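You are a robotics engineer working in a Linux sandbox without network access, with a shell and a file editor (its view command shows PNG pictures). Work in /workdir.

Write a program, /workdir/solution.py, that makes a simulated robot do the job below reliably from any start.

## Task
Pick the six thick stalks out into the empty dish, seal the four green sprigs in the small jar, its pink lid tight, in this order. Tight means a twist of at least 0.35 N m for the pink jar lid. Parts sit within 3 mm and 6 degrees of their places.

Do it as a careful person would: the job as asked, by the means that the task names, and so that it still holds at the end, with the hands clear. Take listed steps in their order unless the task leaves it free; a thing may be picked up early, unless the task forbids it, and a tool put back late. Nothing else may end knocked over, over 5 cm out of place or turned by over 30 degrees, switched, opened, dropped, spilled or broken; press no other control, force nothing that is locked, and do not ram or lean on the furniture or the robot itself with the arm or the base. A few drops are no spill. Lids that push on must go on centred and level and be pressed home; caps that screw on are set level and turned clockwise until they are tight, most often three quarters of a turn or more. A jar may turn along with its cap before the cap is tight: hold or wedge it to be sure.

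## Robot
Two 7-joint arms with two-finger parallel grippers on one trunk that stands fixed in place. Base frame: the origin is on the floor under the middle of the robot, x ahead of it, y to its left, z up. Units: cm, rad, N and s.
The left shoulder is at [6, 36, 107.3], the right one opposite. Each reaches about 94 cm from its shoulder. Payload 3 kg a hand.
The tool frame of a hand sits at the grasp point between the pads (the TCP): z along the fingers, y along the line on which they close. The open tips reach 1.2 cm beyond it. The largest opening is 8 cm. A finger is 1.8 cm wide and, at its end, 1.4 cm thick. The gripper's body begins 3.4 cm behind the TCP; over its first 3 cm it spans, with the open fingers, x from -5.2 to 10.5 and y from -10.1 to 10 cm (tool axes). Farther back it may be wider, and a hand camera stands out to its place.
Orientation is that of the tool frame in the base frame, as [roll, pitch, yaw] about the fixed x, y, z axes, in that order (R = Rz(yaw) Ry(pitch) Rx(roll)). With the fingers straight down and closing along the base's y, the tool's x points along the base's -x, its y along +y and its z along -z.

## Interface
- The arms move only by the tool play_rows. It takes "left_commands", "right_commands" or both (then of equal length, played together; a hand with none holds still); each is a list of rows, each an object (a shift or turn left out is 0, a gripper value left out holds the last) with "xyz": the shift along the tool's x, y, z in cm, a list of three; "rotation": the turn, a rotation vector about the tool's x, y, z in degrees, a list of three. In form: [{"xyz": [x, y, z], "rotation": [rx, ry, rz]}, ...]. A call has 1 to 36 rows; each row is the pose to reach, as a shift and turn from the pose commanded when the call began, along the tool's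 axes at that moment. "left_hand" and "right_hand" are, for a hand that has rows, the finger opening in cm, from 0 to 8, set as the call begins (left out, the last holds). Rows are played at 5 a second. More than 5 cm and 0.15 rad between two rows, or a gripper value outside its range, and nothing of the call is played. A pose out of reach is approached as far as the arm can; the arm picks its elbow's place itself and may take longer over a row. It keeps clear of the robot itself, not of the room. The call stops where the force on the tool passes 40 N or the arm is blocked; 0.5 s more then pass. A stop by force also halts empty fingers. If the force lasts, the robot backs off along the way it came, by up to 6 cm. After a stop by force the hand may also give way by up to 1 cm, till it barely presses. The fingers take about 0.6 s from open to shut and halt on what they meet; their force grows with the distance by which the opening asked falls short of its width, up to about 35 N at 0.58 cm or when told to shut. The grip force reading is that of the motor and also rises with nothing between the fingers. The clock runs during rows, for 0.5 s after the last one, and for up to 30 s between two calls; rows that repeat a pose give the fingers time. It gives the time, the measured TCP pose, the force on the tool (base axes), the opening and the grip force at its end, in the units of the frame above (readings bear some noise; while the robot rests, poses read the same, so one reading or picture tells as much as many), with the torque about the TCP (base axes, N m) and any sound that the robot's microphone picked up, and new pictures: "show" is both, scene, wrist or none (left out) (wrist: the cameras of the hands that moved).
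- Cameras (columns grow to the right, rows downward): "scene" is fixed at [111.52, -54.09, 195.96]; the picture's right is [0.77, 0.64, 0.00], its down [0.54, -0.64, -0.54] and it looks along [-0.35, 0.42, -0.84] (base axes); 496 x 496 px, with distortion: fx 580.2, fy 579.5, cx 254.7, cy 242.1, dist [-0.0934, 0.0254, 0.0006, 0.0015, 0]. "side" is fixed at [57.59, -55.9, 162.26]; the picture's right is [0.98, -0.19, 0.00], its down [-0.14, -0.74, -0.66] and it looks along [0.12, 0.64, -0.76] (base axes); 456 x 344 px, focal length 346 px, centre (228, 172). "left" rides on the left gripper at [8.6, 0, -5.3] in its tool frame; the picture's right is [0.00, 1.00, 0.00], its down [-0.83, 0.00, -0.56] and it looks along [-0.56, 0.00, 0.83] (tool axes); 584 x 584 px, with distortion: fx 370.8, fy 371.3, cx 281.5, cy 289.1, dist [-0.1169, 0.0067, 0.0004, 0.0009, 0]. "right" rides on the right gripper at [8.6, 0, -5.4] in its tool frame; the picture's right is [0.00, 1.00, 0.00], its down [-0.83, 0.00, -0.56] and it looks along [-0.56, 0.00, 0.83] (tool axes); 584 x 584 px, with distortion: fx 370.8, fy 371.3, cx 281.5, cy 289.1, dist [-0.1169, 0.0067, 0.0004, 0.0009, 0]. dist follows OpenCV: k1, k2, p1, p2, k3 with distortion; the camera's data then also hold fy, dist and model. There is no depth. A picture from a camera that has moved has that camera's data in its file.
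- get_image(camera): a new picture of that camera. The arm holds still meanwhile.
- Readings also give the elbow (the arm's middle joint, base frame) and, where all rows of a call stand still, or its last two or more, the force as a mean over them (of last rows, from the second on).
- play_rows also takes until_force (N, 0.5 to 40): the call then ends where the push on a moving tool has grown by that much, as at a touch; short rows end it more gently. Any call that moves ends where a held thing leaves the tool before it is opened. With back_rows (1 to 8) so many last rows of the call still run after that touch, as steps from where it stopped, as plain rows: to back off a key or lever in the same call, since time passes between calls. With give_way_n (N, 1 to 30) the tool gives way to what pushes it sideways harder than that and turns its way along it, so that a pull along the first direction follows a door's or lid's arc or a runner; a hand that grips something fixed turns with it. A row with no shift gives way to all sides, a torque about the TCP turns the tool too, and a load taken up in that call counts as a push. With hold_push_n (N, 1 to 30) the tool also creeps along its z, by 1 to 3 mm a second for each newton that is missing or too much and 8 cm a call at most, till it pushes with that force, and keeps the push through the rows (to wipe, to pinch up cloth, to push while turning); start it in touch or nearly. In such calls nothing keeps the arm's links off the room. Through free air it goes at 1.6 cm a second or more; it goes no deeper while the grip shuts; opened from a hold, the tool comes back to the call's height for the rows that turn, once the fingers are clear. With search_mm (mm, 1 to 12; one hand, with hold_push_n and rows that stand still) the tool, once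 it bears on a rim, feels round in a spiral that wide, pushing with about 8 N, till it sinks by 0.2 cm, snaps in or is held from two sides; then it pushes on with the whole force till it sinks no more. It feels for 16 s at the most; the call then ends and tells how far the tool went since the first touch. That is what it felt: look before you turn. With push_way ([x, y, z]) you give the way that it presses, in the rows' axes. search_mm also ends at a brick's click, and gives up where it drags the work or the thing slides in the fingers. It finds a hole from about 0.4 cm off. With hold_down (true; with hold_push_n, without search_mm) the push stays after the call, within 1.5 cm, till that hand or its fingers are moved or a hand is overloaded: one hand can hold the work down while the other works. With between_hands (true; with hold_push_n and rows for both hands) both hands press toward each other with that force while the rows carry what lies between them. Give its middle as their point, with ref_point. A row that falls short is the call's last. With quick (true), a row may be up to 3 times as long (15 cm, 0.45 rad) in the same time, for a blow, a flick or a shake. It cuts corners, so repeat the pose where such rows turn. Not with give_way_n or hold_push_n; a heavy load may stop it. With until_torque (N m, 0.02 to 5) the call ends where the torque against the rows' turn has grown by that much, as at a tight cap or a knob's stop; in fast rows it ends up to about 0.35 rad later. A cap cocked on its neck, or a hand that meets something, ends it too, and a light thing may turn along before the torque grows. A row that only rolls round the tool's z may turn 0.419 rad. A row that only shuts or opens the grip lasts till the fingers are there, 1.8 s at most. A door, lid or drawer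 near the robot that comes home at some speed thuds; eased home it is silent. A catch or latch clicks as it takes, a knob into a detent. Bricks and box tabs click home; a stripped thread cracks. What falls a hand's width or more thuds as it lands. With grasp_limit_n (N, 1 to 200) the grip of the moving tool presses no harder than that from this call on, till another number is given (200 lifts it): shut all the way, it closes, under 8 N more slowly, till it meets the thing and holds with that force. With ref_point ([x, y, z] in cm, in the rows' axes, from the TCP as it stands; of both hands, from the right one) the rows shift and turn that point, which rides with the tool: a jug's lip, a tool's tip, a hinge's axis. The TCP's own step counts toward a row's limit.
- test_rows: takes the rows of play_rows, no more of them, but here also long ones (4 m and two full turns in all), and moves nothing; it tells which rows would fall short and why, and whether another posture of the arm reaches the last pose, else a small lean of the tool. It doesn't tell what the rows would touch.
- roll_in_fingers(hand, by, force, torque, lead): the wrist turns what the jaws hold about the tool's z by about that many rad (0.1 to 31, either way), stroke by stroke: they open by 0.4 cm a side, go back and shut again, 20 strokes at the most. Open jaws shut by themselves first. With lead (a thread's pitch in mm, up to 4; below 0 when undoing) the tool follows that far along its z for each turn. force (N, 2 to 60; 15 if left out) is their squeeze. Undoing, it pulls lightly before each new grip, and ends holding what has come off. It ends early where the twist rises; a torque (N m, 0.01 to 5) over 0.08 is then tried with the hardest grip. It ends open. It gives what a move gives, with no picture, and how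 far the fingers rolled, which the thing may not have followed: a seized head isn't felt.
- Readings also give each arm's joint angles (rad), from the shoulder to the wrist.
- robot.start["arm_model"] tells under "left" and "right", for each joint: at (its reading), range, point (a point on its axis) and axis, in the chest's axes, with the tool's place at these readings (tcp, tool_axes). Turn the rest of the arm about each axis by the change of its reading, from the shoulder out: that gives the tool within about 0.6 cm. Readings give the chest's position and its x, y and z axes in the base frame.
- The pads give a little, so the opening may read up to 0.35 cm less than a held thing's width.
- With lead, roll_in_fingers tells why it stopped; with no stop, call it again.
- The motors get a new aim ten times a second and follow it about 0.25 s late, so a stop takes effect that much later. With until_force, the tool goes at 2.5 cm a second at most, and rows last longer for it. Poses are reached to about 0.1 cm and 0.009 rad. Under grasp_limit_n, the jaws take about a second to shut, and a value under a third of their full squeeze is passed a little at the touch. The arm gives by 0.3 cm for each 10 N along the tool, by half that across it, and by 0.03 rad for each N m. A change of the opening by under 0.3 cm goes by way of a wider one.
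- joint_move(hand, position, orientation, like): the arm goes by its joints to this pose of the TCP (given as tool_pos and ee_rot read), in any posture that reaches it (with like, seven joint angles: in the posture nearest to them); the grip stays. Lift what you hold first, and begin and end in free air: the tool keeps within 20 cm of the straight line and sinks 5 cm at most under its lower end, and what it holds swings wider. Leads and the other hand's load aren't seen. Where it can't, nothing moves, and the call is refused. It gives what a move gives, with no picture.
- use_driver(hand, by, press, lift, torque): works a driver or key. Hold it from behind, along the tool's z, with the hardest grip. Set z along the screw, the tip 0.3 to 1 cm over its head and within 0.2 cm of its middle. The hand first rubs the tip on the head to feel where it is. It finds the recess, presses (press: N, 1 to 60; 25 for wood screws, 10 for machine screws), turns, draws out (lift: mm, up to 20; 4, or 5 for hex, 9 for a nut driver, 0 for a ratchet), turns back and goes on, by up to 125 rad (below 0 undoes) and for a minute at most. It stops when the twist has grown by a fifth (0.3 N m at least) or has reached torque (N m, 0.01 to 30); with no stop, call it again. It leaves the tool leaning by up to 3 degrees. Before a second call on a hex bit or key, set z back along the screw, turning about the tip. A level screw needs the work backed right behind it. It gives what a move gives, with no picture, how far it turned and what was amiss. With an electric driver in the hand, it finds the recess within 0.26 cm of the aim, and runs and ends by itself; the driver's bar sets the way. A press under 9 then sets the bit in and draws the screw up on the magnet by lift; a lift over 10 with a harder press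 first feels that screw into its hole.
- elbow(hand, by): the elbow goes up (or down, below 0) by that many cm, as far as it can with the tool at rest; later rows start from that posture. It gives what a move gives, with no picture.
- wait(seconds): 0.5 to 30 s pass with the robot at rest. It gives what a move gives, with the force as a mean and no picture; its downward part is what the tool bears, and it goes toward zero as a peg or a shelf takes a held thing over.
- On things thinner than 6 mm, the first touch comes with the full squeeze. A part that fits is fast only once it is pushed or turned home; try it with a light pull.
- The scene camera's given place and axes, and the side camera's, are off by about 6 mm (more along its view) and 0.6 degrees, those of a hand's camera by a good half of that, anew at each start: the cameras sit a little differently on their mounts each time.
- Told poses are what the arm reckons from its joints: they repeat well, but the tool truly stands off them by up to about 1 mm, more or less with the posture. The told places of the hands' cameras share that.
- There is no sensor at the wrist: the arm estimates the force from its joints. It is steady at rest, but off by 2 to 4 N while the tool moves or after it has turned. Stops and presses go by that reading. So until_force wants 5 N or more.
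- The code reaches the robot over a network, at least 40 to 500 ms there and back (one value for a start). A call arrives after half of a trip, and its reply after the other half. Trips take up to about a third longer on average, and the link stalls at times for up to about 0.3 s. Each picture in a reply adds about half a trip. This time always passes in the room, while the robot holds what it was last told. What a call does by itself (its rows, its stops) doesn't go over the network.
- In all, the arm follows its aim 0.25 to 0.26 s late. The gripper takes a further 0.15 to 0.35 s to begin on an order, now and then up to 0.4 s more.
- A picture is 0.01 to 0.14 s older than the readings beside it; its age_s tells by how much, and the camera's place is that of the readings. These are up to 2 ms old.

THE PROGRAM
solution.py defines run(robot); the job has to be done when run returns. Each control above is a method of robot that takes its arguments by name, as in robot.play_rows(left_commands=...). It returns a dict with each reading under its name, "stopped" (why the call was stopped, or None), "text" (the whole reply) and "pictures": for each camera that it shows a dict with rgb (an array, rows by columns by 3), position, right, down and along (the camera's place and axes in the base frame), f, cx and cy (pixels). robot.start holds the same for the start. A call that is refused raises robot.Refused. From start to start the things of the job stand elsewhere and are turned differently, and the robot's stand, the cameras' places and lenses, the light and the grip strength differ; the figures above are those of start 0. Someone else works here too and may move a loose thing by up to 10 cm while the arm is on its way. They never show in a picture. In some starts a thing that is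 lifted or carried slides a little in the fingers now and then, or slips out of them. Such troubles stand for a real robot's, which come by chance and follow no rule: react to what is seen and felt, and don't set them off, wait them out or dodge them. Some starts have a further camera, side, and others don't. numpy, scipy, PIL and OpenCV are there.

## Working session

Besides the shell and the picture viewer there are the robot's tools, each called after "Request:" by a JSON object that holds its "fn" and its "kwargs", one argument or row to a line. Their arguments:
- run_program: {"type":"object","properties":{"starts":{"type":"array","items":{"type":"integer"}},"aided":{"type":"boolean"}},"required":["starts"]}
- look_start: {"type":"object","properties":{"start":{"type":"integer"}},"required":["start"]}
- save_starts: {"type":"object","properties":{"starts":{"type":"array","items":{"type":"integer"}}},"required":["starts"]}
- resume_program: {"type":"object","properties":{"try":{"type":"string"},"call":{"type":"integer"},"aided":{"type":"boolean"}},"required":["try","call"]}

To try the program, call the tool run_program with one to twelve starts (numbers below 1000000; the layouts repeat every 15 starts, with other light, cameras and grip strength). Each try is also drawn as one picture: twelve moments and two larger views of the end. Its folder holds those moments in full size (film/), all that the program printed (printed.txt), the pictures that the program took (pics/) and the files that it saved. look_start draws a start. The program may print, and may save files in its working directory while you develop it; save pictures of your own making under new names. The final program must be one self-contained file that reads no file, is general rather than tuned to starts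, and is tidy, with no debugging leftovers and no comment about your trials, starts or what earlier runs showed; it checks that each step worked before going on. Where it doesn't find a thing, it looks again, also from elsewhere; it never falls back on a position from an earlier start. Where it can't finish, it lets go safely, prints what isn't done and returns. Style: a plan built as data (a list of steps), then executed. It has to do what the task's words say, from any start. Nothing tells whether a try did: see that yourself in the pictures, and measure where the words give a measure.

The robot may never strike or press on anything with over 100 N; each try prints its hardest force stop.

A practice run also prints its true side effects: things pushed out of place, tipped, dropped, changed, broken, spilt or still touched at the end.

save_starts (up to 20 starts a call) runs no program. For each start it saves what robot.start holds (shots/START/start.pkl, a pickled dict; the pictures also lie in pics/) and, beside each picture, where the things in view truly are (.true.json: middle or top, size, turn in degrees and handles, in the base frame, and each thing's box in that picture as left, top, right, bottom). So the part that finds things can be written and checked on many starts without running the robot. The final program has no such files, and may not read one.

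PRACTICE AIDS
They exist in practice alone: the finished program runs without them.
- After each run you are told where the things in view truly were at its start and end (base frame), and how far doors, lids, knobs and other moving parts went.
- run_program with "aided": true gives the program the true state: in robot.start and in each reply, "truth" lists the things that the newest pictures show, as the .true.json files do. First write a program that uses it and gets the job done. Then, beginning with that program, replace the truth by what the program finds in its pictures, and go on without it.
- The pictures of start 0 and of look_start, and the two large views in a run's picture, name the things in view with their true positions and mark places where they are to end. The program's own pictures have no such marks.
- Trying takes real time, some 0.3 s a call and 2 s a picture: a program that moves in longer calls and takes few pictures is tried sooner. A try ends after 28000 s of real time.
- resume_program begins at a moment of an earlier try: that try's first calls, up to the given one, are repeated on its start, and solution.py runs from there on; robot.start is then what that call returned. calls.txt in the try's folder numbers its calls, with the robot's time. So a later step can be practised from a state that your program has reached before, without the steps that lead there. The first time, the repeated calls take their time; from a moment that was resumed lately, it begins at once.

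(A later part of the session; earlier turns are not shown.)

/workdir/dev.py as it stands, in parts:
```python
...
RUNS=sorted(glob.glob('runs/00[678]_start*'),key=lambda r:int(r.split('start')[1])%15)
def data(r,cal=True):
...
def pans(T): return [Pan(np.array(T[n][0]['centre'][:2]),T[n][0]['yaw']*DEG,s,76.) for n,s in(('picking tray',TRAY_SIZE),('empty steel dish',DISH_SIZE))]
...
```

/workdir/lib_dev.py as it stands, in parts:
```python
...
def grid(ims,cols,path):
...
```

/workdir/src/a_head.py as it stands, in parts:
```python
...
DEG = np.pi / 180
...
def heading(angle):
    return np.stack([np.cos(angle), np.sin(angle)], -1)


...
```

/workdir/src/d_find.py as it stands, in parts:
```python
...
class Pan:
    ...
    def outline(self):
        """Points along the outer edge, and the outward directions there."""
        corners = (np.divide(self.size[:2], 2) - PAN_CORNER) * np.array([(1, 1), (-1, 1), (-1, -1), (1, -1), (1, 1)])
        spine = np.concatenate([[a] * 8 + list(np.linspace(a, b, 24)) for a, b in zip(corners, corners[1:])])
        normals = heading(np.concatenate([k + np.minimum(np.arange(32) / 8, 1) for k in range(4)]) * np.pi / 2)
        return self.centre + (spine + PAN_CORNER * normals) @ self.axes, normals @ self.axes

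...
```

```bash
cd /workdir && ls && wc -l src/*.py && cat src/a_head.py src/b_view.py
```

```text
base_exp.py
collect.py
dev.py
lib_dev.py
pics
runs
shots
solution.py
src
start0
t1.py
t2.py
t3.py
t4.py
v
   81 src/a_head.py
  202 src/b_view.py
   97 src/c_arm.py
  133 src/d_find.py
  102 src/e_small.py
  615 total
"""Pick six stalks into the empty dish, then seal four sprigs in the small jar.

Lengths are in cm, angles in rad and places in the base frame unless said otherwise.
"""
import itertools
from dataclasses import dataclass, field, replace

import cv2
import numpy as np
from scipy import ndimage
from scipy.optimize import least_squares, minimize
from scipy.spatial.transform import Rotation

DEG = np.pi / 180
UP = np.array([0.0, 0.0, 1.0])
FINGERS_DOWN = np.diag([-1.0, 1.0, -1.0])

TRAY_SIZE, DISH_SIZE = (22.6, 32.0, 4.5), (17.0, 22.6, 3.0)
PAN_CORNER, PAN_FLANGE, PAN_WALL, PAN_FLOOR = 3.5, 1.4, 2.2, 0.3
JAR_RADIUS, JAR_HEIGHT, JAR_MOUTH = 2.9, 8.8, 2.58
BIG_JAR_RADIUS, BIG_JAR_HEIGHT, BIG_JAR_MOUTH = 3.8, 10.5, 3.4
LID_RADIUS, LID_HEIGHT = 3.0, 1.6
STALK_LENGTH, STALK_WIDTH = 6.8, 0.55
SPRIG_LENGTH, SPRIG_WIDTH = 3.1, 1.9

# Edges of a finger as its camera sees them, in tool axes, with y counted from the pad.
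FINGER_EDGES = [[(0.98, 0.25, 0.92), (0.98, 1.37, 0.92), (0.98, 1.37, -0.44), (0.97, 2.21, -1.6)],
                [(0.98, 0.86, 0.82), (0.98, 0.86, -0.47), (0.97, 1.36, -1.6)],
                [(0.98, 0.86, -0.47), (-0.98, 0.86, -0.47), (-0.97, 1.36, -1.6)]]


class Failed(Exception):
    """A step could not be done."""


# ---------------------------------------------------------------- geometry

def turn(vector):
    return Rotation.from_rotvec(vector).as_matrix()


def heading(angle):
    return np.stack([np.cos(angle), np.sin(angle)], -1)


def bearing(vector):
    return np.arctan2(vector[..., 1], vector[..., 0])


def wrap(angle, period=2 * np.pi):
    return (angle + period / 2) % period - period / 2


def norm(vector):
    return np.linalg.norm(vector, axis=-1)


def at_height(xy, z):
    xy = np.asarray(xy, float)[..., :2]
    return np.concatenate([xy, np.broadcast_to(z, xy.shape[:-1])[..., None]], -1)


def attitude(yaw, lean=(0.0, 0.0)):
    """Tool axes: fingers down, turned by yaw, then tipped so that they point toward lean."""
    return turn([lean[1], -lean[0], 0.0]) @ turn(UP * yaw) @ FINGERS_DOWN


def yaw_and_lean(axes):
    fingers = axes[:, 2]
    lean = fingers[:2] * np.arccos(np.clip(-fingers[2], -1, 1)) / max(norm(fingers[:2]), 1e-9)
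    upright = turn([-lean[1], lean[0], 0.0]) @ axes
    return bearing(-upright[:, 0]), lean


def climb(score, start, step):
    """The nearest maximum of score, and its value."""
    start = np.asarray(start, float)
    corners = start + np.vstack([np.zeros(len(start)), np.eye(len(start)) * step])
    best = minimize(lambda x: -score(x), start, method="Nelder-Mead",
                    options={"initial_simplex": corners, "xatol": 0.003, "fatol": 1.0})
    return best.x, -best.fun


# ---------------------------------------------------------------- pictures

def blur(image, sigma):
    return cv2.GaussianBlur(np.float32(image), (0, 0), sigma)


def pixel_values(image, pixels):
    return ndimage.map_coordinates(image, [pixels[..., 1], pixels[..., 0]], order=1, mode="nearest")


def ramp(value, low, high):
    return np.clip((value - low) / (high - low), 0, 1)


@dataclass(eq=False)
class Camera:
    """What all views of one hand camera share: the correction of its mount, and its colour cast."""
    mount: np.ndarray = field(default_factory=lambda: np.zeros(6))
    cast: np.ndarray = field(default_factory=lambda: np.zeros(2, np.float32))


class View:
    """A picture from a hand camera."""

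    def __init__(self, picture, camera, tool_pose, opening):
        self.rgb = np.ascontiguousarray(picture["rgb"], np.uint8)
        self.camera, self.mount, self.tool_pose, self.opening = camera, camera.mount, tool_pose, opening
        self.told_place = np.array(picture["position"], float)
        self.told_axes = np.array([picture[name] for name in ("right", "down", "along")], float).T
        self.lens = np.array([[picture["f"], 0, picture["cx"]],
                              [0, picture.get("fy", picture["f"]), picture["cy"]], [0, 0, 1]])
        self.distortion = np.array(picture.get("dist", np.zeros(5)), float)
        self.clear = self.past_gripper()
        self.light = np.log(blur(self.rgb.mean(2), 0.8) + 10)

    def pose(self):
        return self.told_place + self.told_axes @ self.mount[:3], self.told_axes @ turn(self.mount[3:])

    @property
    def eye(self):
        return self.pose()[0]

    def project(self, points):
        place, axes = self.pose()
        local = (np.asarray(points, np.float32) - np.float32(place)) @ np.float32(axes)
        depth = np.maximum(local[..., 2], 1e-3)
        x, y = np.clip(local[..., 0] / depth, -2, 2), np.clip(local[..., 1] / depth, -2, 2)
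        k1, k2, p1, p2, k3 = self.distortion.tolist()
        r2 = np.minimum(x * x + y * y, 2.5)
        gain = 1 + r2 * (k1 + r2 * (k2 + r2 * k3))
        x, y = x * gain + 2 * p1 * x * y + p2 * (r2 + 2 * x * x), y * gain + 2 * p2 * x * y + p1 * (r2 + 2 * y * y)
        return np.stack([x, y], -1) * np.float32(self.lens.diagonal()[:2]) + np.float32(self.lens[:2, 2])

    def own_rays(self, pixels):
        flat = cv2.undistortPointsIter(np.float64(pixels).reshape(-1, 1, 2), self.lens, self.distortion,
                                       None, None, (cv2.TERM_CRITERIA_COUNT, 20, 0))
        rays = at_height(flat.reshape(-1, 2), 1.0)
        return rays / norm(rays)[:, None]

    def on_level(self, pixels, z):
        place, axes = self.pose()
        rays = self.own_rays(pixels) @ axes.T
        return place + rays * ((z - place[2]) / np.minimum(rays[:, 2:], -1e-3))

    def past_gripper(self):
        """The mask of the pixels that the gripper does not cover."""
        place, axes = self.tool_pose
        mask = np.ones(self.rgb.shape[:2], np.uint8)
        profile = [(0, 1.2), (1.4, 1.2), (0, -0.7), (2.7, -2.4), (2.7, -3.4), (0, -3.4)]
        for side in (-1, 1):
            corners = np.array([(x, side * (self.opening / 2 + y), z) for x in (-1.05, 1.05) for y, z in profile])
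            cv2.fillConvexPoly(mask, cv2.convexHull(np.int32(self.project(place + corners @ axes.T))), 0)
        edge = self.project(place + np.array([(2.4, y, -3.4) for y in (-4, 0, 4)]) @ axes.T)
        mask[int(edge[:, 1].min()):] = 0
        return cv2.erode(mask, np.ones((15, 15), np.uint8))

    def chroma(self):
        """Red and blue over green, as logarithms, less the camera's cast."""
        level = np.log(blur(self.rgb, 0.9) + 8)
        return level[..., [0, 2]] - level[..., [1]] - self.camera.cast

    def tint(self, name):
        """How well each pixel has the named colour, from 0 to 1."""
        red, blue = np.moveaxis(self.chroma(), -1, 0)
        hue = np.arctan2(red, -blue) / DEG
        if name == "tan":
            return ramp(-blue, 0.08, 0.2) * ramp(hue, 0, 8) * ramp(hue, 52, 40)
        if name == "green":
            return ramp(-blue, 0.25, 0.45) * ramp(hue, -31, -25) * ramp(hue, 2, -4)
        if name == "pink":
            return ramp(np.minimum(red, 1.5 * blue) * (1 + 4 * ramp(self.light, 5.0, 5.45)), 0.12, 0.26)
        return ramp(np.hypot(red, blue), 0.24, 0.14)

    def sample(self, points, image=None):
        """The image's values at a 2-D array of points, and whether each point is in sight."""
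        pixels = self.project(points)
        values = cv2.remap(self.rgb if image is None else image, pixels, None, cv2.INTER_LINEAR,
                           borderMode=cv2.BORDER_REPLICATE)
        return values, cv2.remap(self.clear, pixels, None, cv2.INTER_NEAREST) > 0


class Grid:
    """A level patch of square cells; rows run along its first axis, columns along its second."""

    def __init__(self, centre, half, cell, yaw=0.0):
        self.centre, self.cell = np.array(centre[:2], float), cell
        self.axes = np.array([heading(yaw), heading(yaw + np.pi / 2)])
        self.middle = np.round(np.broadcast_to(half, 2) / cell).astype(int)
        self.shape = tuple(2 * self.middle + 1)
        self.xy = self.place(np.moveaxis(np.indices(self.shape), 0, -1))

    def place(self, index):
        return self.centre + (np.asarray(index) - self.middle) * self.cell @ self.axes

    def index(self, xy):
        return (np.asarray(xy)[..., :2] - self.centre) @ self.axes.T / self.cell + self.middle

    def lookup(self, values, xy):
        index = np.clip(np.round(self.index(xy)).astype(int), 0, np.array(self.shape) - 1)
        return values[index[..., 0], index[..., 1]]


def fuse(layers, prior=0.0):
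    """The weighted mean of (values, weight) layers, and their total weight."""
    total = weights = 0
    for values, weight in layers:
        total, weights = total + values * weight, weights + np.float32(weight)
    return total / (weights + prior + 1e-6), weights


def crossing(view_a, rays_a, view_b, rays_b):
    """Where pairs of rays come closest, and by what angle they miss each other."""
    (eye_a, axes_a), (eye_b, axes_b) = view_a.pose(), view_b.pose()
    a, b, base = rays_a @ axes_a.T, rays_b @ axes_b.T, eye_b - eye_a
    normal = np.cross(a, b)
    size = np.maximum(norm(normal), 1e-6)
    far_a, far_b = ((np.cross(base, ray) * normal).sum(1) / size ** 2 for ray in (b, a))
    return eye_a + a * far_a[:, None], normal @ base / size / np.hypot(far_a, far_b)


def sight_fingers(views):
    """Shift one camera's mount till the fingers' edges, the same in all its views, fall into place."""
    view = views[0]
    place, axes = view.tool_pose
    outline = np.concatenate([np.linspace(a, b, 10) for line in FINGER_EDGES for a, b in zip(line, line[1:])])
    outline[:, 1] += view.opening / 2
    outline = place + np.concatenate([outline, outline * (1, -1, 1)]) @ axes.T
    edges = np.minimum(np.median([np.hypot(*np.gradient(v.light)) for v in views], 0), 0.15)
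    view.mount[:] = 0

    def fit(shift, image):
        pixels = view.project(outline - (shift @ view.told_axes.T)[..., None, :])
        return pixel_values(image, pixels).mean(-1)

    shifts = np.array(list(itertools.product(np.arange(-1.2, 1.3, 0.12), repeat=3)))
    shift = shifts[fit(shifts, blur(edges, 2)).argmax()]
    edges = blur(edges, 0.8)
    view.mount[:3] = climb(lambda s: fit(s, edges), shift, 0.06)[0]
    return view, outline, view.project(outline)


def calibrate(views):
    """Correct the cameras' mounts by the fingers and by points matched between views. Returns those points."""
    mounts = list({id(view.mount): view.mount for view in views}.values())
    fingers = [sight_fingers([view for view in views if view.mount is mount]) for mount in mounts]
    for view in views:
        view.clear = view.past_gripper()
    sift, matcher = cv2.SIFT_create(1500, contrastThreshold=0.02), cv2.BFMatcher()
    found = [(view, *sift.detectAndCompute(cv2.cvtColor(view.rgb, cv2.COLOR_RGB2GRAY), view.clear))
             for view in views]
    found = [(view, view.own_rays([k.pt for k in keys]), marks) for view, keys, marks in found if len(keys) > 9]
    pairs = []
    for (view_a, rays_a, marks_a), (view_b, rays_b, marks_b) in itertools.combinations(found, 2):
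        if not 3 < norm(view_a.eye - view_b.eye) < 45:
            continue
        best = [m for m, second in matcher.knnMatch(marks_a, marks_b, 2) if m.distance < 0.75 * second.distance]
        a, b = rays_a[[m.queryIdx for m in best]], rays_b[[m.trainIdx for m in best]]
        points, miss = crossing(view_a, a, view_b, b)
        good = (abs(miss) < 0.04) & (points[:, 2] > -10) & (points[:, 2] < min(view_a.eye[2], view_b.eye[2]) - 10)
        if good.sum() > 5:
            pairs.append((view_a, a[good], view_b, b[good]))
    if not pairs:
        return np.zeros((0, 3))
    spread = np.tile([0.25] * 3 + [0.005] * 3, len(mounts))

    def misses(change):
        for mount, values in zip(mounts, (change * spread).reshape(-1, 6)):
            mount[:] = values
        return np.concatenate([crossing(*pair)[1] for pair in pairs] + [
            (view.project(outline) - pixels).ravel() / view.lens[0, 0] for view, outline, pixels in fingers])

    change = np.concatenate(mounts) / spread
    for scale in (0.02, 0.008, 0.003, 0.002, 0.002):
        miss = misses(change)
        weight = 1 / (1 + (miss / scale) ** 2) / 0.004
        slopes = np.array([(misses(change + 0.01 * step) - miss) / 0.01 * weight for step in np.eye(len(change))])
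        change -= np.linalg.solve(slopes @ slopes.T + np.eye(len(change)), slopes @ (miss * weight) + change)
    good = abs(misses(change)) < 0.003
    points = np.concatenate([crossing(*pair)[0] for pair in pairs])
    return points[good[:len(points)]]
```

```bash
cd /workdir && cat src/c_arm.py src/d_find.py
```

```text
# ---------------------------------------------------------------- arms

class Arm:
    """One arm with its gripper and camera. It keeps track of the pose last commanded."""

    YAW_SPAN = 142 * DEG

    def __init__(self, robot, side):
        self.robot, self.side = robot, side
        self.reply = robot.start
        model = robot.start["arm_model"][side]
        joints, fingers = np.array(model["point"]), np.array(model["tool_axes"])[2]
        self.shoulder = robot.start["chest position"] + joints[0] @ np.array(robot.start["chest axes"])
        self.length = norm(joints[3] - joints[1]) + norm(joints[4] - joints[3])
        hand = model["tcp"] - joints[4]
        self.hand_length = hand @ fingers
        self.wrist_offset = norm(hand - self.hand_length * fingers)
        self.middle_yaw = np.mean(model["range"][6]) * -(fingers @ model["axis"][6])
        self.place, self.axes = self.measured()

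    def read(self, name):
        return self.reply[f"{self.side}_{name}"]

    def measured(self):
        return np.array(self.read("tool_pos")), Rotation.from_euler("xyz", self.read("ee_rot")).as_matrix()

    @property
    def width(self):
        return self.read("grip_width")

    def azimuth(self, place):
        return bearing(np.asarray(place)[..., :2] - self.shoulder[:2])

    def slack(self, place, axes):
        """How much farther the arm could stretch in this pose."""
        fingers = axes[..., 2]
        back = place - self.hand_length * fingers - self.shoulder
        along = (back * fingers).sum(-1)
        across = norm(back - along[..., None] * fingers)
        return self.length - np.hypot(along, across - self.wrist_offset)

    def twist(self, place, yaw):
        """How far the last joint is from the middle of its range."""
        return wrap(yaw - self.azimuth(place) - self.middle_yaw)

    def reaches(self, place, axes, spare=0.6):
        return self.slack(place, axes) > spare and abs(self.twist(place, yaw_and_lean(axes)[0])) < self.YAW_SPAN

    def follow(self, waypoints, step=4.0, swing=0.14, opening=None, **options):
        """Move through (place, axes) waypoints. Returns why it stopped early, or None."""
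        path, (place, axes) = [], (self.place, self.axes)
        for goal, goal_axes in waypoints:
            spin = Rotation.from_matrix(axes.T @ goal_axes).as_rotvec()
            count = int(np.ceil(max(norm(goal - place) / step, norm(spin) / swing, 1e-6)))
            path += [(place + (goal - place) * t, axes @ turn(spin * t)) for t in np.arange(1, count + 1) / count]
            place, axes = path[-1]
        for first in range(0, len(path), 36):
            part = path[first:first + 36]
            rows = [{"xyz": (self.axes.T @ (p - self.place)).tolist(),
                     "rotation": Rotation.from_matrix(self.axes.T @ a).as_rotvec(degrees=True).tolist()}
                    for p, a in part]
            order = {f"{self.side}_commands": rows}
            if opening is not None and first == 0:
                order[f"{self.side}_hand"] = float(opening)
            self.reply = self.robot.play_rows(**order, **options)
            self.settle(part)
            if self.reply["stopped"]:
                return self.reply["stopped"]
        return None

    def settle(self, path):
        """Work out the commanded pose after a call, which may have ended part of the way along."""
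        place, axes = self.measured()
        if self.reply["stopped"]:
            way = path[-1][0] - self.place
            self.place = self.place + way * ((place - self.place) @ way) / max(way @ way, 1e-9)
        else:
            self.place, self.axes = path[-1]
        if norm(place - self.place) > 0.45:
            self.place = place
        if Rotation.from_matrix(self.axes.T @ axes).magnitude() > 0.04:
            self.axes = axes

    def move(self, place, axes=None, **options):
        return self.follow([(np.asarray(place, float), self.axes if axes is None else axes)], **options)

    def travel(self, place, axes, height, **options):
        """Rise to height, cross over turning the wrist the way its range allows, and come down."""
        start, end = (at_height(p, max(p[2], height)) for p in (self.place, place))
        (yaw0, lean0), (yaw1, lean1) = yaw_and_lean(self.axes), yaw_and_lean(axes)
        yaw1 = yaw0 + self.twist(end, yaw1) - self.twist(start, yaw0) + self.azimuth(end) - self.azimuth(start)
        legs = int(np.ceil(abs(yaw1 - yaw0) / 1.1 + 1e-6))
        route = [(start + (end - start) * t, attitude(yaw0 + (yaw1 - yaw0) * t, lean0 + (lean1 - lean0) * t))
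                 for t in np.linspace(0, 1, legs + 1)]
        return self.follow(route + [(np.asarray(place, float), axes)], **options)


# ---------------------------------------------------------------- finding vessels

@dataclass(eq=False)
class Pan:
    """The tray or the dish: a rounded rectangle with a flat flange."""
    centre: np.ndarray
    yaw: float
    size: tuple
    table: float

    @property
    def top(self):
        return self.table + self.size[2]

    @property
    def axes(self):
        return np.array([heading(self.yaw), heading(self.yaw + np.pi / 2)])

    def outside(self, xy):
        """The distance outside the flange's outer edge, below zero within it."""
        over = abs((np.asarray(xy)[..., :2] - self.centre) @ self.axes.T) - np.divide(self.size[:2], 2) + PAN_CORNER
        u, v = over[..., 0], over[..., 1]
        return np.hypot(np.maximum(u, 0), np.maximum(v, 0)) + np.minimum(np.maximum(u, v), 0) - PAN_CORNER

    def outline(self):
        """Points along the outer edge, and the outward directions there."""
        corners = (np.divide(self.size[:2], 2) - PAN_CORNER) * np.array([(1, 1), (-1, 1), (-1, -1), (1, -1), (1, 1)])
        spine = np.concatenate([[a] * 8 + list(np.linspace(a, b, 24)) for a, b in zip(corners, corners[1:])])
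        normals = heading(np.concatenate([k + np.minimum(np.arange(32) / 8, 1) for k in range(4)]) * np.pi / 2)
        return self.centre + (spine + PAN_CORNER * normals) @ self.axes, normals @ self.axes

    def shows(self, points, eye):
        """Whether points lower than the rim are not hidden by the pan from this eye."""
        at_rim = self.outside(points + (eye - points) * (self.top - points[..., 2:]) / (eye[2] - points[..., 2:]))
        return np.where(self.outside(points) < -PAN_WALL, at_rim < -PAN_FLANGE, at_rim > 0.1)


def table_height(points):
    """The height at which most of the matched points above the floor lie."""
    heights = points[points[:, 2] > 40, 2]
    if len(heights) < 10:
        return None
    levels = np.arange(heights.min(), heights.max(), 0.02)
    return levels[np.exp(-((heights[:, None] - levels) / 0.2) ** 2).sum(0).argmax()]


def fit_pan(views, pan, free_height=False):
    """Move a pan's outline onto the bright edge of its flange. Returns it with its score."""
    def moved(x):
        return replace(pan, centre=pan.centre + x[:2], yaw=pan.yaw + x[2] / 15, table=pan.table + sum(x[3:]))

    def score(x, reach):
        guess = moved(x)
        points, normals = guess.outline()
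        pairs = at_height([points - reach * normals, points + reach * normals], guess.top - 0.2)
        samples = (view.sample(pairs, view.light) for view in views)
        step, seen = fuse((np.tanh(1.5 * (light[0] - light[1])), ok.all(0)) for light, ok in samples)
        return step.sum() / max((seen > 0).sum(), 0.6 * len(step))

    change, value = np.zeros(4 if free_height else 3), 0.0
    for reach in (0.6, 0.15):
        change, value = climb(lambda x: score(x, reach), change, reach)
    return moved(change), value


def find_pan(views, size, table, grid, avoid=None, free_height=False):
    """Search the grid for a pan of this size that does not overlap avoid."""
    def edges(view):
        light, ok = view.sample(at_height(grid.xy, table + size[2] - 0.2), view.light)
        slope = np.array(np.gradient(blur(light, 1.2)))
        return slope / (np.hypot(*slope) + 0.08), ok

    slope = fuse(map(edges, views), 0.3)[0]
    patch = Grid((0, 0), 21, grid.cell, bearing(grid.axes[0]))
    allowed = True if avoid is None else avoid.outside(grid.xy) > size[0] / 2 - 2.5
    guesses = []
    for yaw in np.arange(-90, 90, 3) * DEG:
        gap = Pan(np.zeros(2), yaw, size, table).outside(patch.xy)
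        kernels = np.gradient(ramp(-gap, -0.3, 0.3))
        match = sum(cv2.filter2D(s, -1, k, borderType=cv2.BORDER_CONSTANT) for s, k in zip(slope, kernels)) * allowed
        guesses.append((match.max(), Pan(grid.xy.reshape(-1, 2)[match.argmax()], yaw, size, table)))
    fits = [fit_pan(views, pan, free_height) for _, pan in sorted(guesses, key=lambda g: -g[0])[:3]]
    pan, score = max(fits, key=lambda fit: fit[1])
    pan.score = score #DBG
    return pan if score > 0.45 else None


def ring_votes(view, grid, z, radius):
    """For each cell, how well a thin bright ring around it shows at this height, and how much of it is in sight."""
    light, ok = view.sample(at_height(grid.xy, z), view.light)
    light = blur(light, 1.0 if grid.cell > 0.07 else 1.5)
    uu, uv, vv = (cv2.Sobel(light, -1, k, 2 - k, ksize=3) / 4 for k in range(3))
    weight = ok * (uu + vv < 0) / (np.hypot(uu - vv, 2 * uv) + 0.012)
    patch = Grid((0, 0), radius + 0.3, grid.cell)
    ring, angle = np.exp(-((norm(patch.xy) - radius) / 0.08) ** 2), 2 * bearing(patch.xy)
    ring /= ring.sum()
    votes = -sum(cv2.filter2D(np.float32(part * weight), -1, ring * wave)
                 for part, wave in ((uu - vv, np.cos(angle)), (2 * uv, np.sin(angle))))
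    seen = cv2.filter2D(np.float32(ok), -1, ring)
    return votes / np.maximum(seen, 0.3), np.maximum(seen, 0)


def find_mouth(views, grid, z, radius):
    """The likeliest place of a glass jar's open mouth, and its score."""
    def layer(view):
        votes, seen = ring_votes(view, grid, z - 0.16, radius)
        return votes, seen * np.minimum(1, (24 / norm(at_height(grid.xy, z) - view.eye)) ** 2)

    votes = fuse(map(layer, views), 0.5)[0]
    return grid.xy.reshape(-1, 2)[votes.argmax()], votes.max()


def fit_lid(views, centre, z):
    """Fit the outline of a level lid whose top is at z. Returns its middle and the score."""
    normals = heading(np.arange(0, 360, 5) * DEG)
    images = [np.log(blur(view.rgb[..., 0], 0.8) + 10) + view.tint("pink") for view in views]

    def score(xy, reach):
        layers = []
        for view, image in zip(views, images):
            facing = ((view.eye[:2] - xy - LID_RADIUS * normals) * normals).sum(1) > 0
            pairs = [xy + (LID_RADIUS + side * reach) * normals for side in (-1, 1)]
            value, ok = view.sample(at_height(pairs, z - 0.05 - (LID_HEIGHT - 0.05) * facing), image)
            layers.append((np.tanh(value[0] - value[1]), ok.all(0)))
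        step, seen = fuse(layers)
        return step.sum() / max((seen > 0).sum(), 0.6 * len(step))

    value = 0.0
    for reach in (0.7, 0.25, 0.08):
        centre, value = climb(lambda xy: score(xy, reach), centre[:2], reach)
    return centre, value
```

```bash
cd /workdir && cat src/e_small.py dev.py t3.py collect.py lib_dev.py
```

```text
# ---------------------------------------------------------------- finding stalks and sprigs

@dataclass(eq=False)
class Piece:
    """A stalk or a sprig lying on a surface at the height floor."""
    kind: str
    centre: np.ndarray
    yaw: float
    floor: float
    score: float
    length: float
    tries: int = 0


def floor_at(pans, xy):
    return pans[0].table + PAN_FLOOR * np.any([pan.outside(xy) < -PAN_WALL for pan in pans], 0)


def sightings(views, pans, grid, lift):
    """For each view that sees some of the grid: the view, the grid's points and how well it sees each."""
    points = at_height(grid.xy, floor_at(pans, grid.xy) + lift)
    for view in views:
        weight = np.float32(view.sample(points, view.light)[1])
        seen = points[weight > 0]
        weight[weight > 0] = np.all([pan.shows(seen, view.eye) for pan in pans], 0) * np.minimum(
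            1, (26 / norm(seen - view.eye)) ** 4)
        if weight.max() > 0.1:
            yield view, points, weight


def grain(rgb):
    """The direction across the local edges as (cos, sin) of twice its angle, short where it is unclear."""
    level = np.log(blur(rgb, 0.7) + 10)
    u, v = np.gradient(level, axis=(0, 1))
    uu, uv, vv = (blur(product.mean(2), 0.8) for product in (u * u, u * v, v * v))
    return np.array([uu - vv, 2 * uv]) / (uu + vv + 1e-4)


def find_stalks(views, pans, grid):
    """Straight tan rods, which leaves may partly cover, the likeliest first."""
    def layer(view, points, weight):
        tan = view.sample(points, view.tint("tan"))[0]
        return np.array([tan, *grain(view.sample(points)[0])]), weight

    maps, seen = fuse(itertools.starmap(layer, sightings(views, pans, grid, STALK_WIDTH / 2)), 0.03)
    if not np.any(seen):
        return []
    maps = np.float32(np.dstack([*maps, seen < 0.05]))
    size = int(np.hypot(*grid.shape)) + 2

    def along(image, length, width):
        return cv2.blur(image, tuple(2 * int(extent / grid.cell / 2) + 1 for extent in (width, length)))

    best, best_yaw = np.zeros(grid.shape, np.float32), np.zeros(grid.shape)
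    for angle in np.arange(0, 180, 3):
        spin = cv2.getRotationMatrix2D(grid.middle[::-1].tolist(), -float(angle), 1)
        spin[:, 2] += size / 2 - grid.middle[::-1]
        tan, cos, sin, hidden = cv2.split(cv2.warpAffine(maps, spin, (size, size)))
        lined = -(cos * np.float32(np.cos(2 * angle * DEG)) + sin * np.float32(np.sin(2 * angle * DEG)))
        core = ramp(along(tan, 0.3, 0.25), 0.15, 0.6)
        flank = along(tan, 0.6, 0.3)
        flanks = [np.roll(flank, side * round(0.65 / grid.cell), 1) for side in (-1, 1)]
        bare = core * ramp(along(lined, 0.8, 0.6), 0.35, 0.8) * (1 - 0.25 * (flanks[0] + flanks[1]))
        score = along(bare - 1.5 * np.maximum(1 - core - hidden, 0), 6.2, 0)
        score = cv2.warpAffine(score, spin, grid.shape[::-1], flags=cv2.INTER_LINEAR | cv2.WARP_INVERSE_MAP)
        best_yaw[score > best] = angle * DEG + bearing(grid.axes[0])
        best = np.maximum(best, score)
    find_stalks.dbg = maps, best.copy() #DBG
    stalks = []
    while best.max() > 0.06 and len(stalks) < 25:
        cell = np.unravel_index(best.argmax(), best.shape)
        centre, yaw = grid.xy[cell], best_yaw[cell]
        stalks.append(Piece("stalk", centre, yaw, float(floor_at(pans, centre)), float(best[cell]), STALK_LENGTH))
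        offset = abs((grid.xy - centre) @ np.array([heading(yaw), heading(yaw + np.pi / 2)]).T)
        parallel = abs(wrap(best_yaw - yaw, np.pi)) < 20 * DEG
        best[(offset[..., 0] < np.where(parallel, 5.5, 1)) & (offset[..., 1] < 0.5 + 0.08 * offset[..., 0])] = 0
    return stalks


def blobs(views, pans, grid, colour, lift):
    """The patches on which the views agree that they have this colour: (cells' places, agreement)."""
    share = fuse(((view.sample(points, view.tint(colour))[0], weight)
                  for view, points, weight in sightings(views, pans, grid, lift)), 0.03)[0]
    labels, count = ndimage.label(blur(share + np.zeros(grid.shape), 0.12 / grid.cell) > 0.4)
    return [(grid.xy[labels == k], share[labels == k].mean()) for k in range(1, count + 1)]


def find_sprigs(views, pans, grid):
    sprigs = []
    for cells, share in blobs(views, pans, grid, "green", 1.1):
        area = len(cells) * grid.cell ** 2
        if 0.8 < area < 16:
            centre = cells.mean(0)
            axis = np.linalg.eigh(np.cov(cells.T))[1][:, 1]
            ahead = (cells - centre) @ axis > 0
            for part in [cells] if area < 8.5 else [cells[ahead], cells[~ahead]]:
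                yaw = bearing(np.linalg.eigh(np.cov(part.T))[1][:, 1])
                sprigs.append(Piece("sprig", part.mean(0), yaw, float(floor_at(pans, centre)),
                                    share * min(area / 4.5, 1), SPRIG_LENGTH))
    return sorted(sprigs, key=lambda sprig: -sprig.score)
from lib_dev import *
import time
for _f in sorted(glob.glob('src/*.py')): exec(compile(open(_f).read(),_f,'exec'))
RUNS=sorted(glob.glob('runs/00[678]_start*'),key=lambda r:int(r.split('start')[1])%15)
def data(r,cal=True):
    L=pickle.load(open(r+'/log.pkl','rb'))
    M={s:Camera() for s in('left','right')}
    if cal: M={k:Camera(m) for k,m in pickle.load(open('v/cal_%s.pkl'%os.path.basename(r),'rb')).items()}
    V=[]
    for l in L:
        v=View(l['pic'],M[l['cam']],l['pose'],l['width']); v.tag=l['tag']; v.cam=l['cam']; V.append(v)
    T={}
    for l in L:
        for t in l['truth'] or []:
            ts=T.setdefault(t['name'],[])
            if not any(norm(np.subtract(t['centre'],o['centre']))<.5 for o in ts): ts.append(t)
    if cal:
        tr=T['picking tray'][0]; g=Grid(tr['centre'],(16,30),.5,tr['yaw']*DEG); loc=abs((g.xy-g.centre)@g.axes.T); P=at_height(g.xy[(loc[...,0]>14)|(loc[...,1]>20)],76)[None]
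        for k,c in M.items():
            S=[v.sample(P,v.chroma()) for v in V if v.cam==k]; c.cast=np.median(np.concatenate([s[ok] for s,ok in S]),0)
    return V,T,M
def pans(T): return [Pan(np.array(T[n][0]['centre'][:2]),T[n][0]['yaw']*DEG,s,76.) for n,s in(('picking tray',TRAY_SIZE),('empty steel dish',DISH_SIZE))]
np.set_printoptions(precision=2,suppress=True,linewidth=220)
from dev import *
def rep(found,truth,lat=True):
    out=[];used=set()
    for t in sorted(truth,key=lambda t:t['centre'][2]):
        c=np.array(t['centre'][:2]); y=t['yaw']*DEG
        m=[f for f in found if norm(f.centre-c)<(4 if lat else 1.5) and (not lat or abs(wrap(f.yaw-y,np.pi))<.3 and abs((f.centre-c)@heading(y+np.pi/2))<.5)]
        tag='T' if t['foot_top_z'][0]>76.15 else ''
        if m: f=m[0]; used.add(f); out.append('%s%.2f(%.1f,%.2f,%d)'%(tag,f.score,abs((f.centre-c)@heading(y)),abs((f.centre-c)@heading(y+np.pi/2)),abs(wrap(f.yaw-y,np.pi))/DEG))
        else: out.append(tag+'MISS')
    return ' '.join(out)+' FP '+' '.join('%.2f@%d,%d'%(f.score,*f.centre) for f in [f for f in found if f not in used][:3])
if __name__=='__main__':
  for i in range(15):
    V,T,M=data(RUNS[i]); P=pans(T); tr=P[0]; mid=[v for v in V if v.tag in('mid','tray')]; t0=time.time()
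    g=Grid(tr.centre+2*tr.axes[0]+5*tr.axes[1],(20,40),.08,tr.yaw)
    S=find_stalks(mid,P,g); t0=time.time()-t0
    print(i,'%.0fs'%t0,rep(S,T['thick stalk']))
    print('     ',rep(find_sprigs(mid,P,Grid(g.centre,(20,40),.15,tr.yaw)),T['green sprig'],False))

import pickle
def view_pose(arm,target,dist,rel,oblique):
    """rel: yaw relative to azimuth; oblique: view ray off nadir, toward the fingers' side"""
    for extra in np.arange(0,40,3)*DEG:
        yaw=arm.azimuth(target)+rel
        axes=attitude(yaw,heading(yaw)*(oblique-23*DEG)+heading(arm.azimuth(target))*extra)
        ray=axes@np.array([-np.sin(23*DEG),0,np.cos(23*DEG)])
        p=target-ray*dist-axes@np.array([8.6,0,-5.3])
        if arm.slack(p,axes)>1.5: break
    return p,axes
def run(robot):
    A={s:Arm(robot,s) for s in('left','right')}; log=[]; truth={}
    def note(r):
        for t in r.get('truth') or []: truth[(t['name'],round(t['centre'][0]),round(t['centre'][1]))]=t
    note(robot.start)
    for s in A: log.append(dict(tag='start',cam=s,pic=robot.start['pictures'][s],pose=A[s].measured(),truth=robot.start['truth'],width=8))
    def shot(a,p,axes,tag):
        st=a.travel(np.array(p,float),axes,93); txt=a.reply['text']
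        if st or 'reach' in txt: print(tag,a.side,st,[l for l in txt.split('\n') if 'reach' in l])
        r=robot.get_image(camera=a.side); note(r)
        log.append(dict(tag=tag,cam=a.side,pic=r['pictures'][a.side],pose=a.measured(),cmd=(a.place,a.axes),q=a.read('joint angles'),truth=r['truth'],width=a.width))
    def park(a): a.travel(np.array([38,a.shoulder[1]*1.3,118.]),attitude(0),100)
    for s,g in(('right',-1),('left',1)):
        shot(A[s],[62,g*12,120],attitude(-g*25*DEG,(-8*DEG,0)),'over') if s=='left' else None
        shot(A[s],[45,g*50,120],attitude(g*20*DEG,(-12*DEG,0)),'over')
    shot(A['right'],[62,-12,120],attitude(25*DEG,(-8*DEG,0)),'over')
    tray=[t for t in truth.values() if t['name']=='picking tray'][0]; c=np.array(tray['centre'][:2]); u=heading(tray['yaw']*DEG); v=heading(tray['yaw']*DEG+np.pi/2)
    jar=[t for t in truth.values() if t['name']=='sample jar'][0]['centre']
    V=[(c-8*u+k*v,30,0,12,'mid') for k in(-28,-10,10,28)]+[(c+k*v,20,80,15,'tray') for k in(-6,6)]+[(c+11*u+k*v,30,165,0,'mid') for k in(28,10,-10,-28)]+[(c+k*v,20,165,8,'tray') for k in(-6,6)]
    for s,g in(('right',-1),('left',1)):
        a=A[s]
        for t,d,rel,ob,tag in V:
            if (t[1]>3)==(g>0): shot(a,*view_pose(a,at_height(t,76),d,-g*rel*DEG,ob*DEG),tag)
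        if g<0: park(a)
    for rel,ob in((-150,10),(-60,23),(40,23)):
        shot(a,*view_pose(a,at_height(jar,84.8),16,rel*DEG,ob*DEG),'jar')
    pickle.dump(log,open('log.pkl','wb'))
import pickle, json, glob, os, numpy as np, cv2
from PIL import Image
def load(n):
    s=pickle.load(open(f'shots/{n}/start.pkl','rb'))
    th={}
    for f in glob.glob(f'shots/{n}/pics/*.true.json'):
        for t in json.load(open(f))['things']:
            th[(t['name'],tuple(t['centre']))]=t
    return s,list(th.values())
def grid(ims,cols,path):
    h=max(i.shape[0] for i in ims); w=max(i.shape[1] for i in ims)
    rows=(len(ims)+cols-1)//cols
    G=np.zeros((rows*h,cols*w,3),np.uint8)
    for k,i in enumerate(ims):
        if i.ndim==2: i=np.dstack([i]*3)
        G[k//cols*h:k//cols*h+i.shape[0],k%cols*w:k%cols*w+i.shape[1]]=i
    Image.fromarray(G).save(path)
```

View /workdir/start0/pics/000_scene.png

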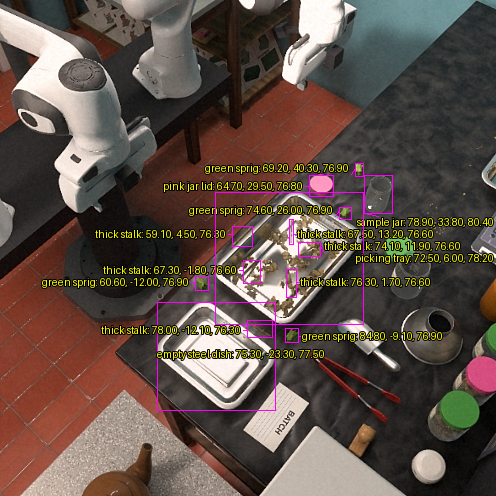

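```bash
cd /workdir && cat > t5.py <<'EOF'
from dev import *
ims=[]
for i in range(15):
    V,T,M=data(RUNS[i]); P=pans(T); tr=P[0]
    im=np.full((420,660,3),255,np.uint8)
    def px(xy): return (int(330-xy[1]*6+60),int(420-(xy[0]-42)*6))
    for p in P: cv2.polylines(im,[np.int32([px(q) for q in p.outline()[0]])],True,(90,90,90),1)
    for n,ts in T.items():
        for t in ts:
            c=np.array(t['centre'][:2]); y=t.get('yaw',0)*DEG; s=t.get('size',[1,1,1])
            if n=='thick stalk': cv2.line(im,px(c-3.4*heading(y)),px(c+3.4*heading(y)),(180,100,0),2)
            elif n=='green sprig': cv2.line(im,px(c-1*heading(y)),px(c+1*heading(y)),(0,160,0),8)
            elif n in('picking tray','empty steel dish'): pass
            else:
                q=[c+a*s[0]/2*heading(y)+b*s[1]/2*heading(y+np.pi/2) for a,b in((1,1),(1,-1),(-1,-1),(-1,1))]
                cv2.polylines(im,[np.int32([px(x) for x in q])],True,(255,0,200) if 'pink' in n else (0,0,255),1)
                cv2.putText(im,n[:10],px(c),0,.35,(0,0,0),1)
    for sy in(36,-36): cv2.circle(im,px((6,sy)),480,(255,150,150),1)
    cv2.putText(im,str(i),(5,20),0,.7,(0,0,0),2); cv2.rectangle(im,(0,0),(659,419),(0,0,0))
    ims.append(im)
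    if i==0:
        for n,ts in T.items(): print(n,ts[0])
grid(ims,3,'v/lay.png')
EOF
python t5.py
```

```text
empty steel dish {'name': 'empty steel dish', 'centre': [75.3, -23.3, 77.5], 'size': [17.0, 22.6, 3.0], 'yaw': -89.0, 'tilt': 0, 'foot_top_z': [76.0, 79.0]}
thick stalk {'name': 'thick stalk', 'centre': [74.1, 11.9, 76.6], 'size': [6.6, 0.6, 0.5], 'yaw': 74.0, 'tilt': 0, 'foot_top_z': [76.3, 76.8]}
sample jar {'name': 'sample jar', 'centre': [78.9, 33.8, 80.4], 'size': [5.8, 5.8, 8.8], 'yaw': 0.0, 'tilt': 0, 'foot_top_z': [76.0, 84.8]}
green sprig {'name': 'green sprig', 'centre': [74.6, 26.0, 76.9], 'size': [3.1, 1.9, 1.9], 'yaw': 98.0, 'tilt': 0, 'foot_top_z': [76.0, 77.9]}
pink jar lid {'name': 'pink jar lid', 'centre': [64.7, 29.5, 76.8], 'size': [6.0, 6.0, 1.6], 'yaw': -74.0, 'tilt': 0, 'foot_top_z': [76.0, 77.6]}
picking tray {'name': 'picking tray', 'centre': [72.5, 6.0, 78.2], 'size': [22.6, 32.0, 4.5], 'yaw': 0.0, 'tilt': 0, 'foot_top_z': [76.0, 80.5]}
batch card {'name': 'batch card', 'centre': [93.5, -25.0, 76.1], 'size': [12.7, 7.6, 0.2], 'yaw': -87.0, 'tilt': 0, 'foot_top_z': [75.9, 76.3]}
teapot {'name': 'teapot', 'centre': [86.0, -58.0, 95.7], 'size': [21.3, 11.7, 9.4], 'yaw': -80.0, 'tilt': 0, 'foot_top_z': [91.0, 100.4], 'handles': [[87.7, -67.9, 96.4]]}
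tea scoop {'name': 'tea scoop', 'centre': [99.5, 0.0, 77.7], 'size': [16.9, 5.9, 3.5], 'yaw': -8.0, 'tilt': 0, 'foot_top_z': [76.0, 79.5], 'handles': [[104.5, -0.8, 78.0]]}
tongs {'name': 'tongs', 'centre': [101.6, -8.4, 77.5], 'size': [20.4, 3.8, 3.0], 'yaw': 2.0, 'tilt': 0, 'foot_top_z': [76.0, 79.0], 'handles': [[99.3, -9.6, 77.5]]}
open packing jar {'name': 'open packing jar', 'centre': [97.5, 18.5, 81.2], 'size': [7.6, 7.6, 10.5], 'yaw': -75.0, 'tilt': 0, 'foot_top_z': [76.0, 86.5]}
small screw lid {'name': 'small screw lid', 'centre': [91.0, 26.0, 76.7], 'size': [7.6, 7.6, 1.4], 'yaw': -90.0, 'tilt': 0, 'foot_top_z': [76.0, 77.4]}
scale tare button {'name': 'scale tare button', 'centre': [107.1, 43.6, 77.7], 'handles': [[107.1, 43.6, 77.9]], 'moves': 'slides', 'axis': [0.0, 0.0, -1.0], 'now': -0.0, 'shut_open': [0.0, 0.2]}
```

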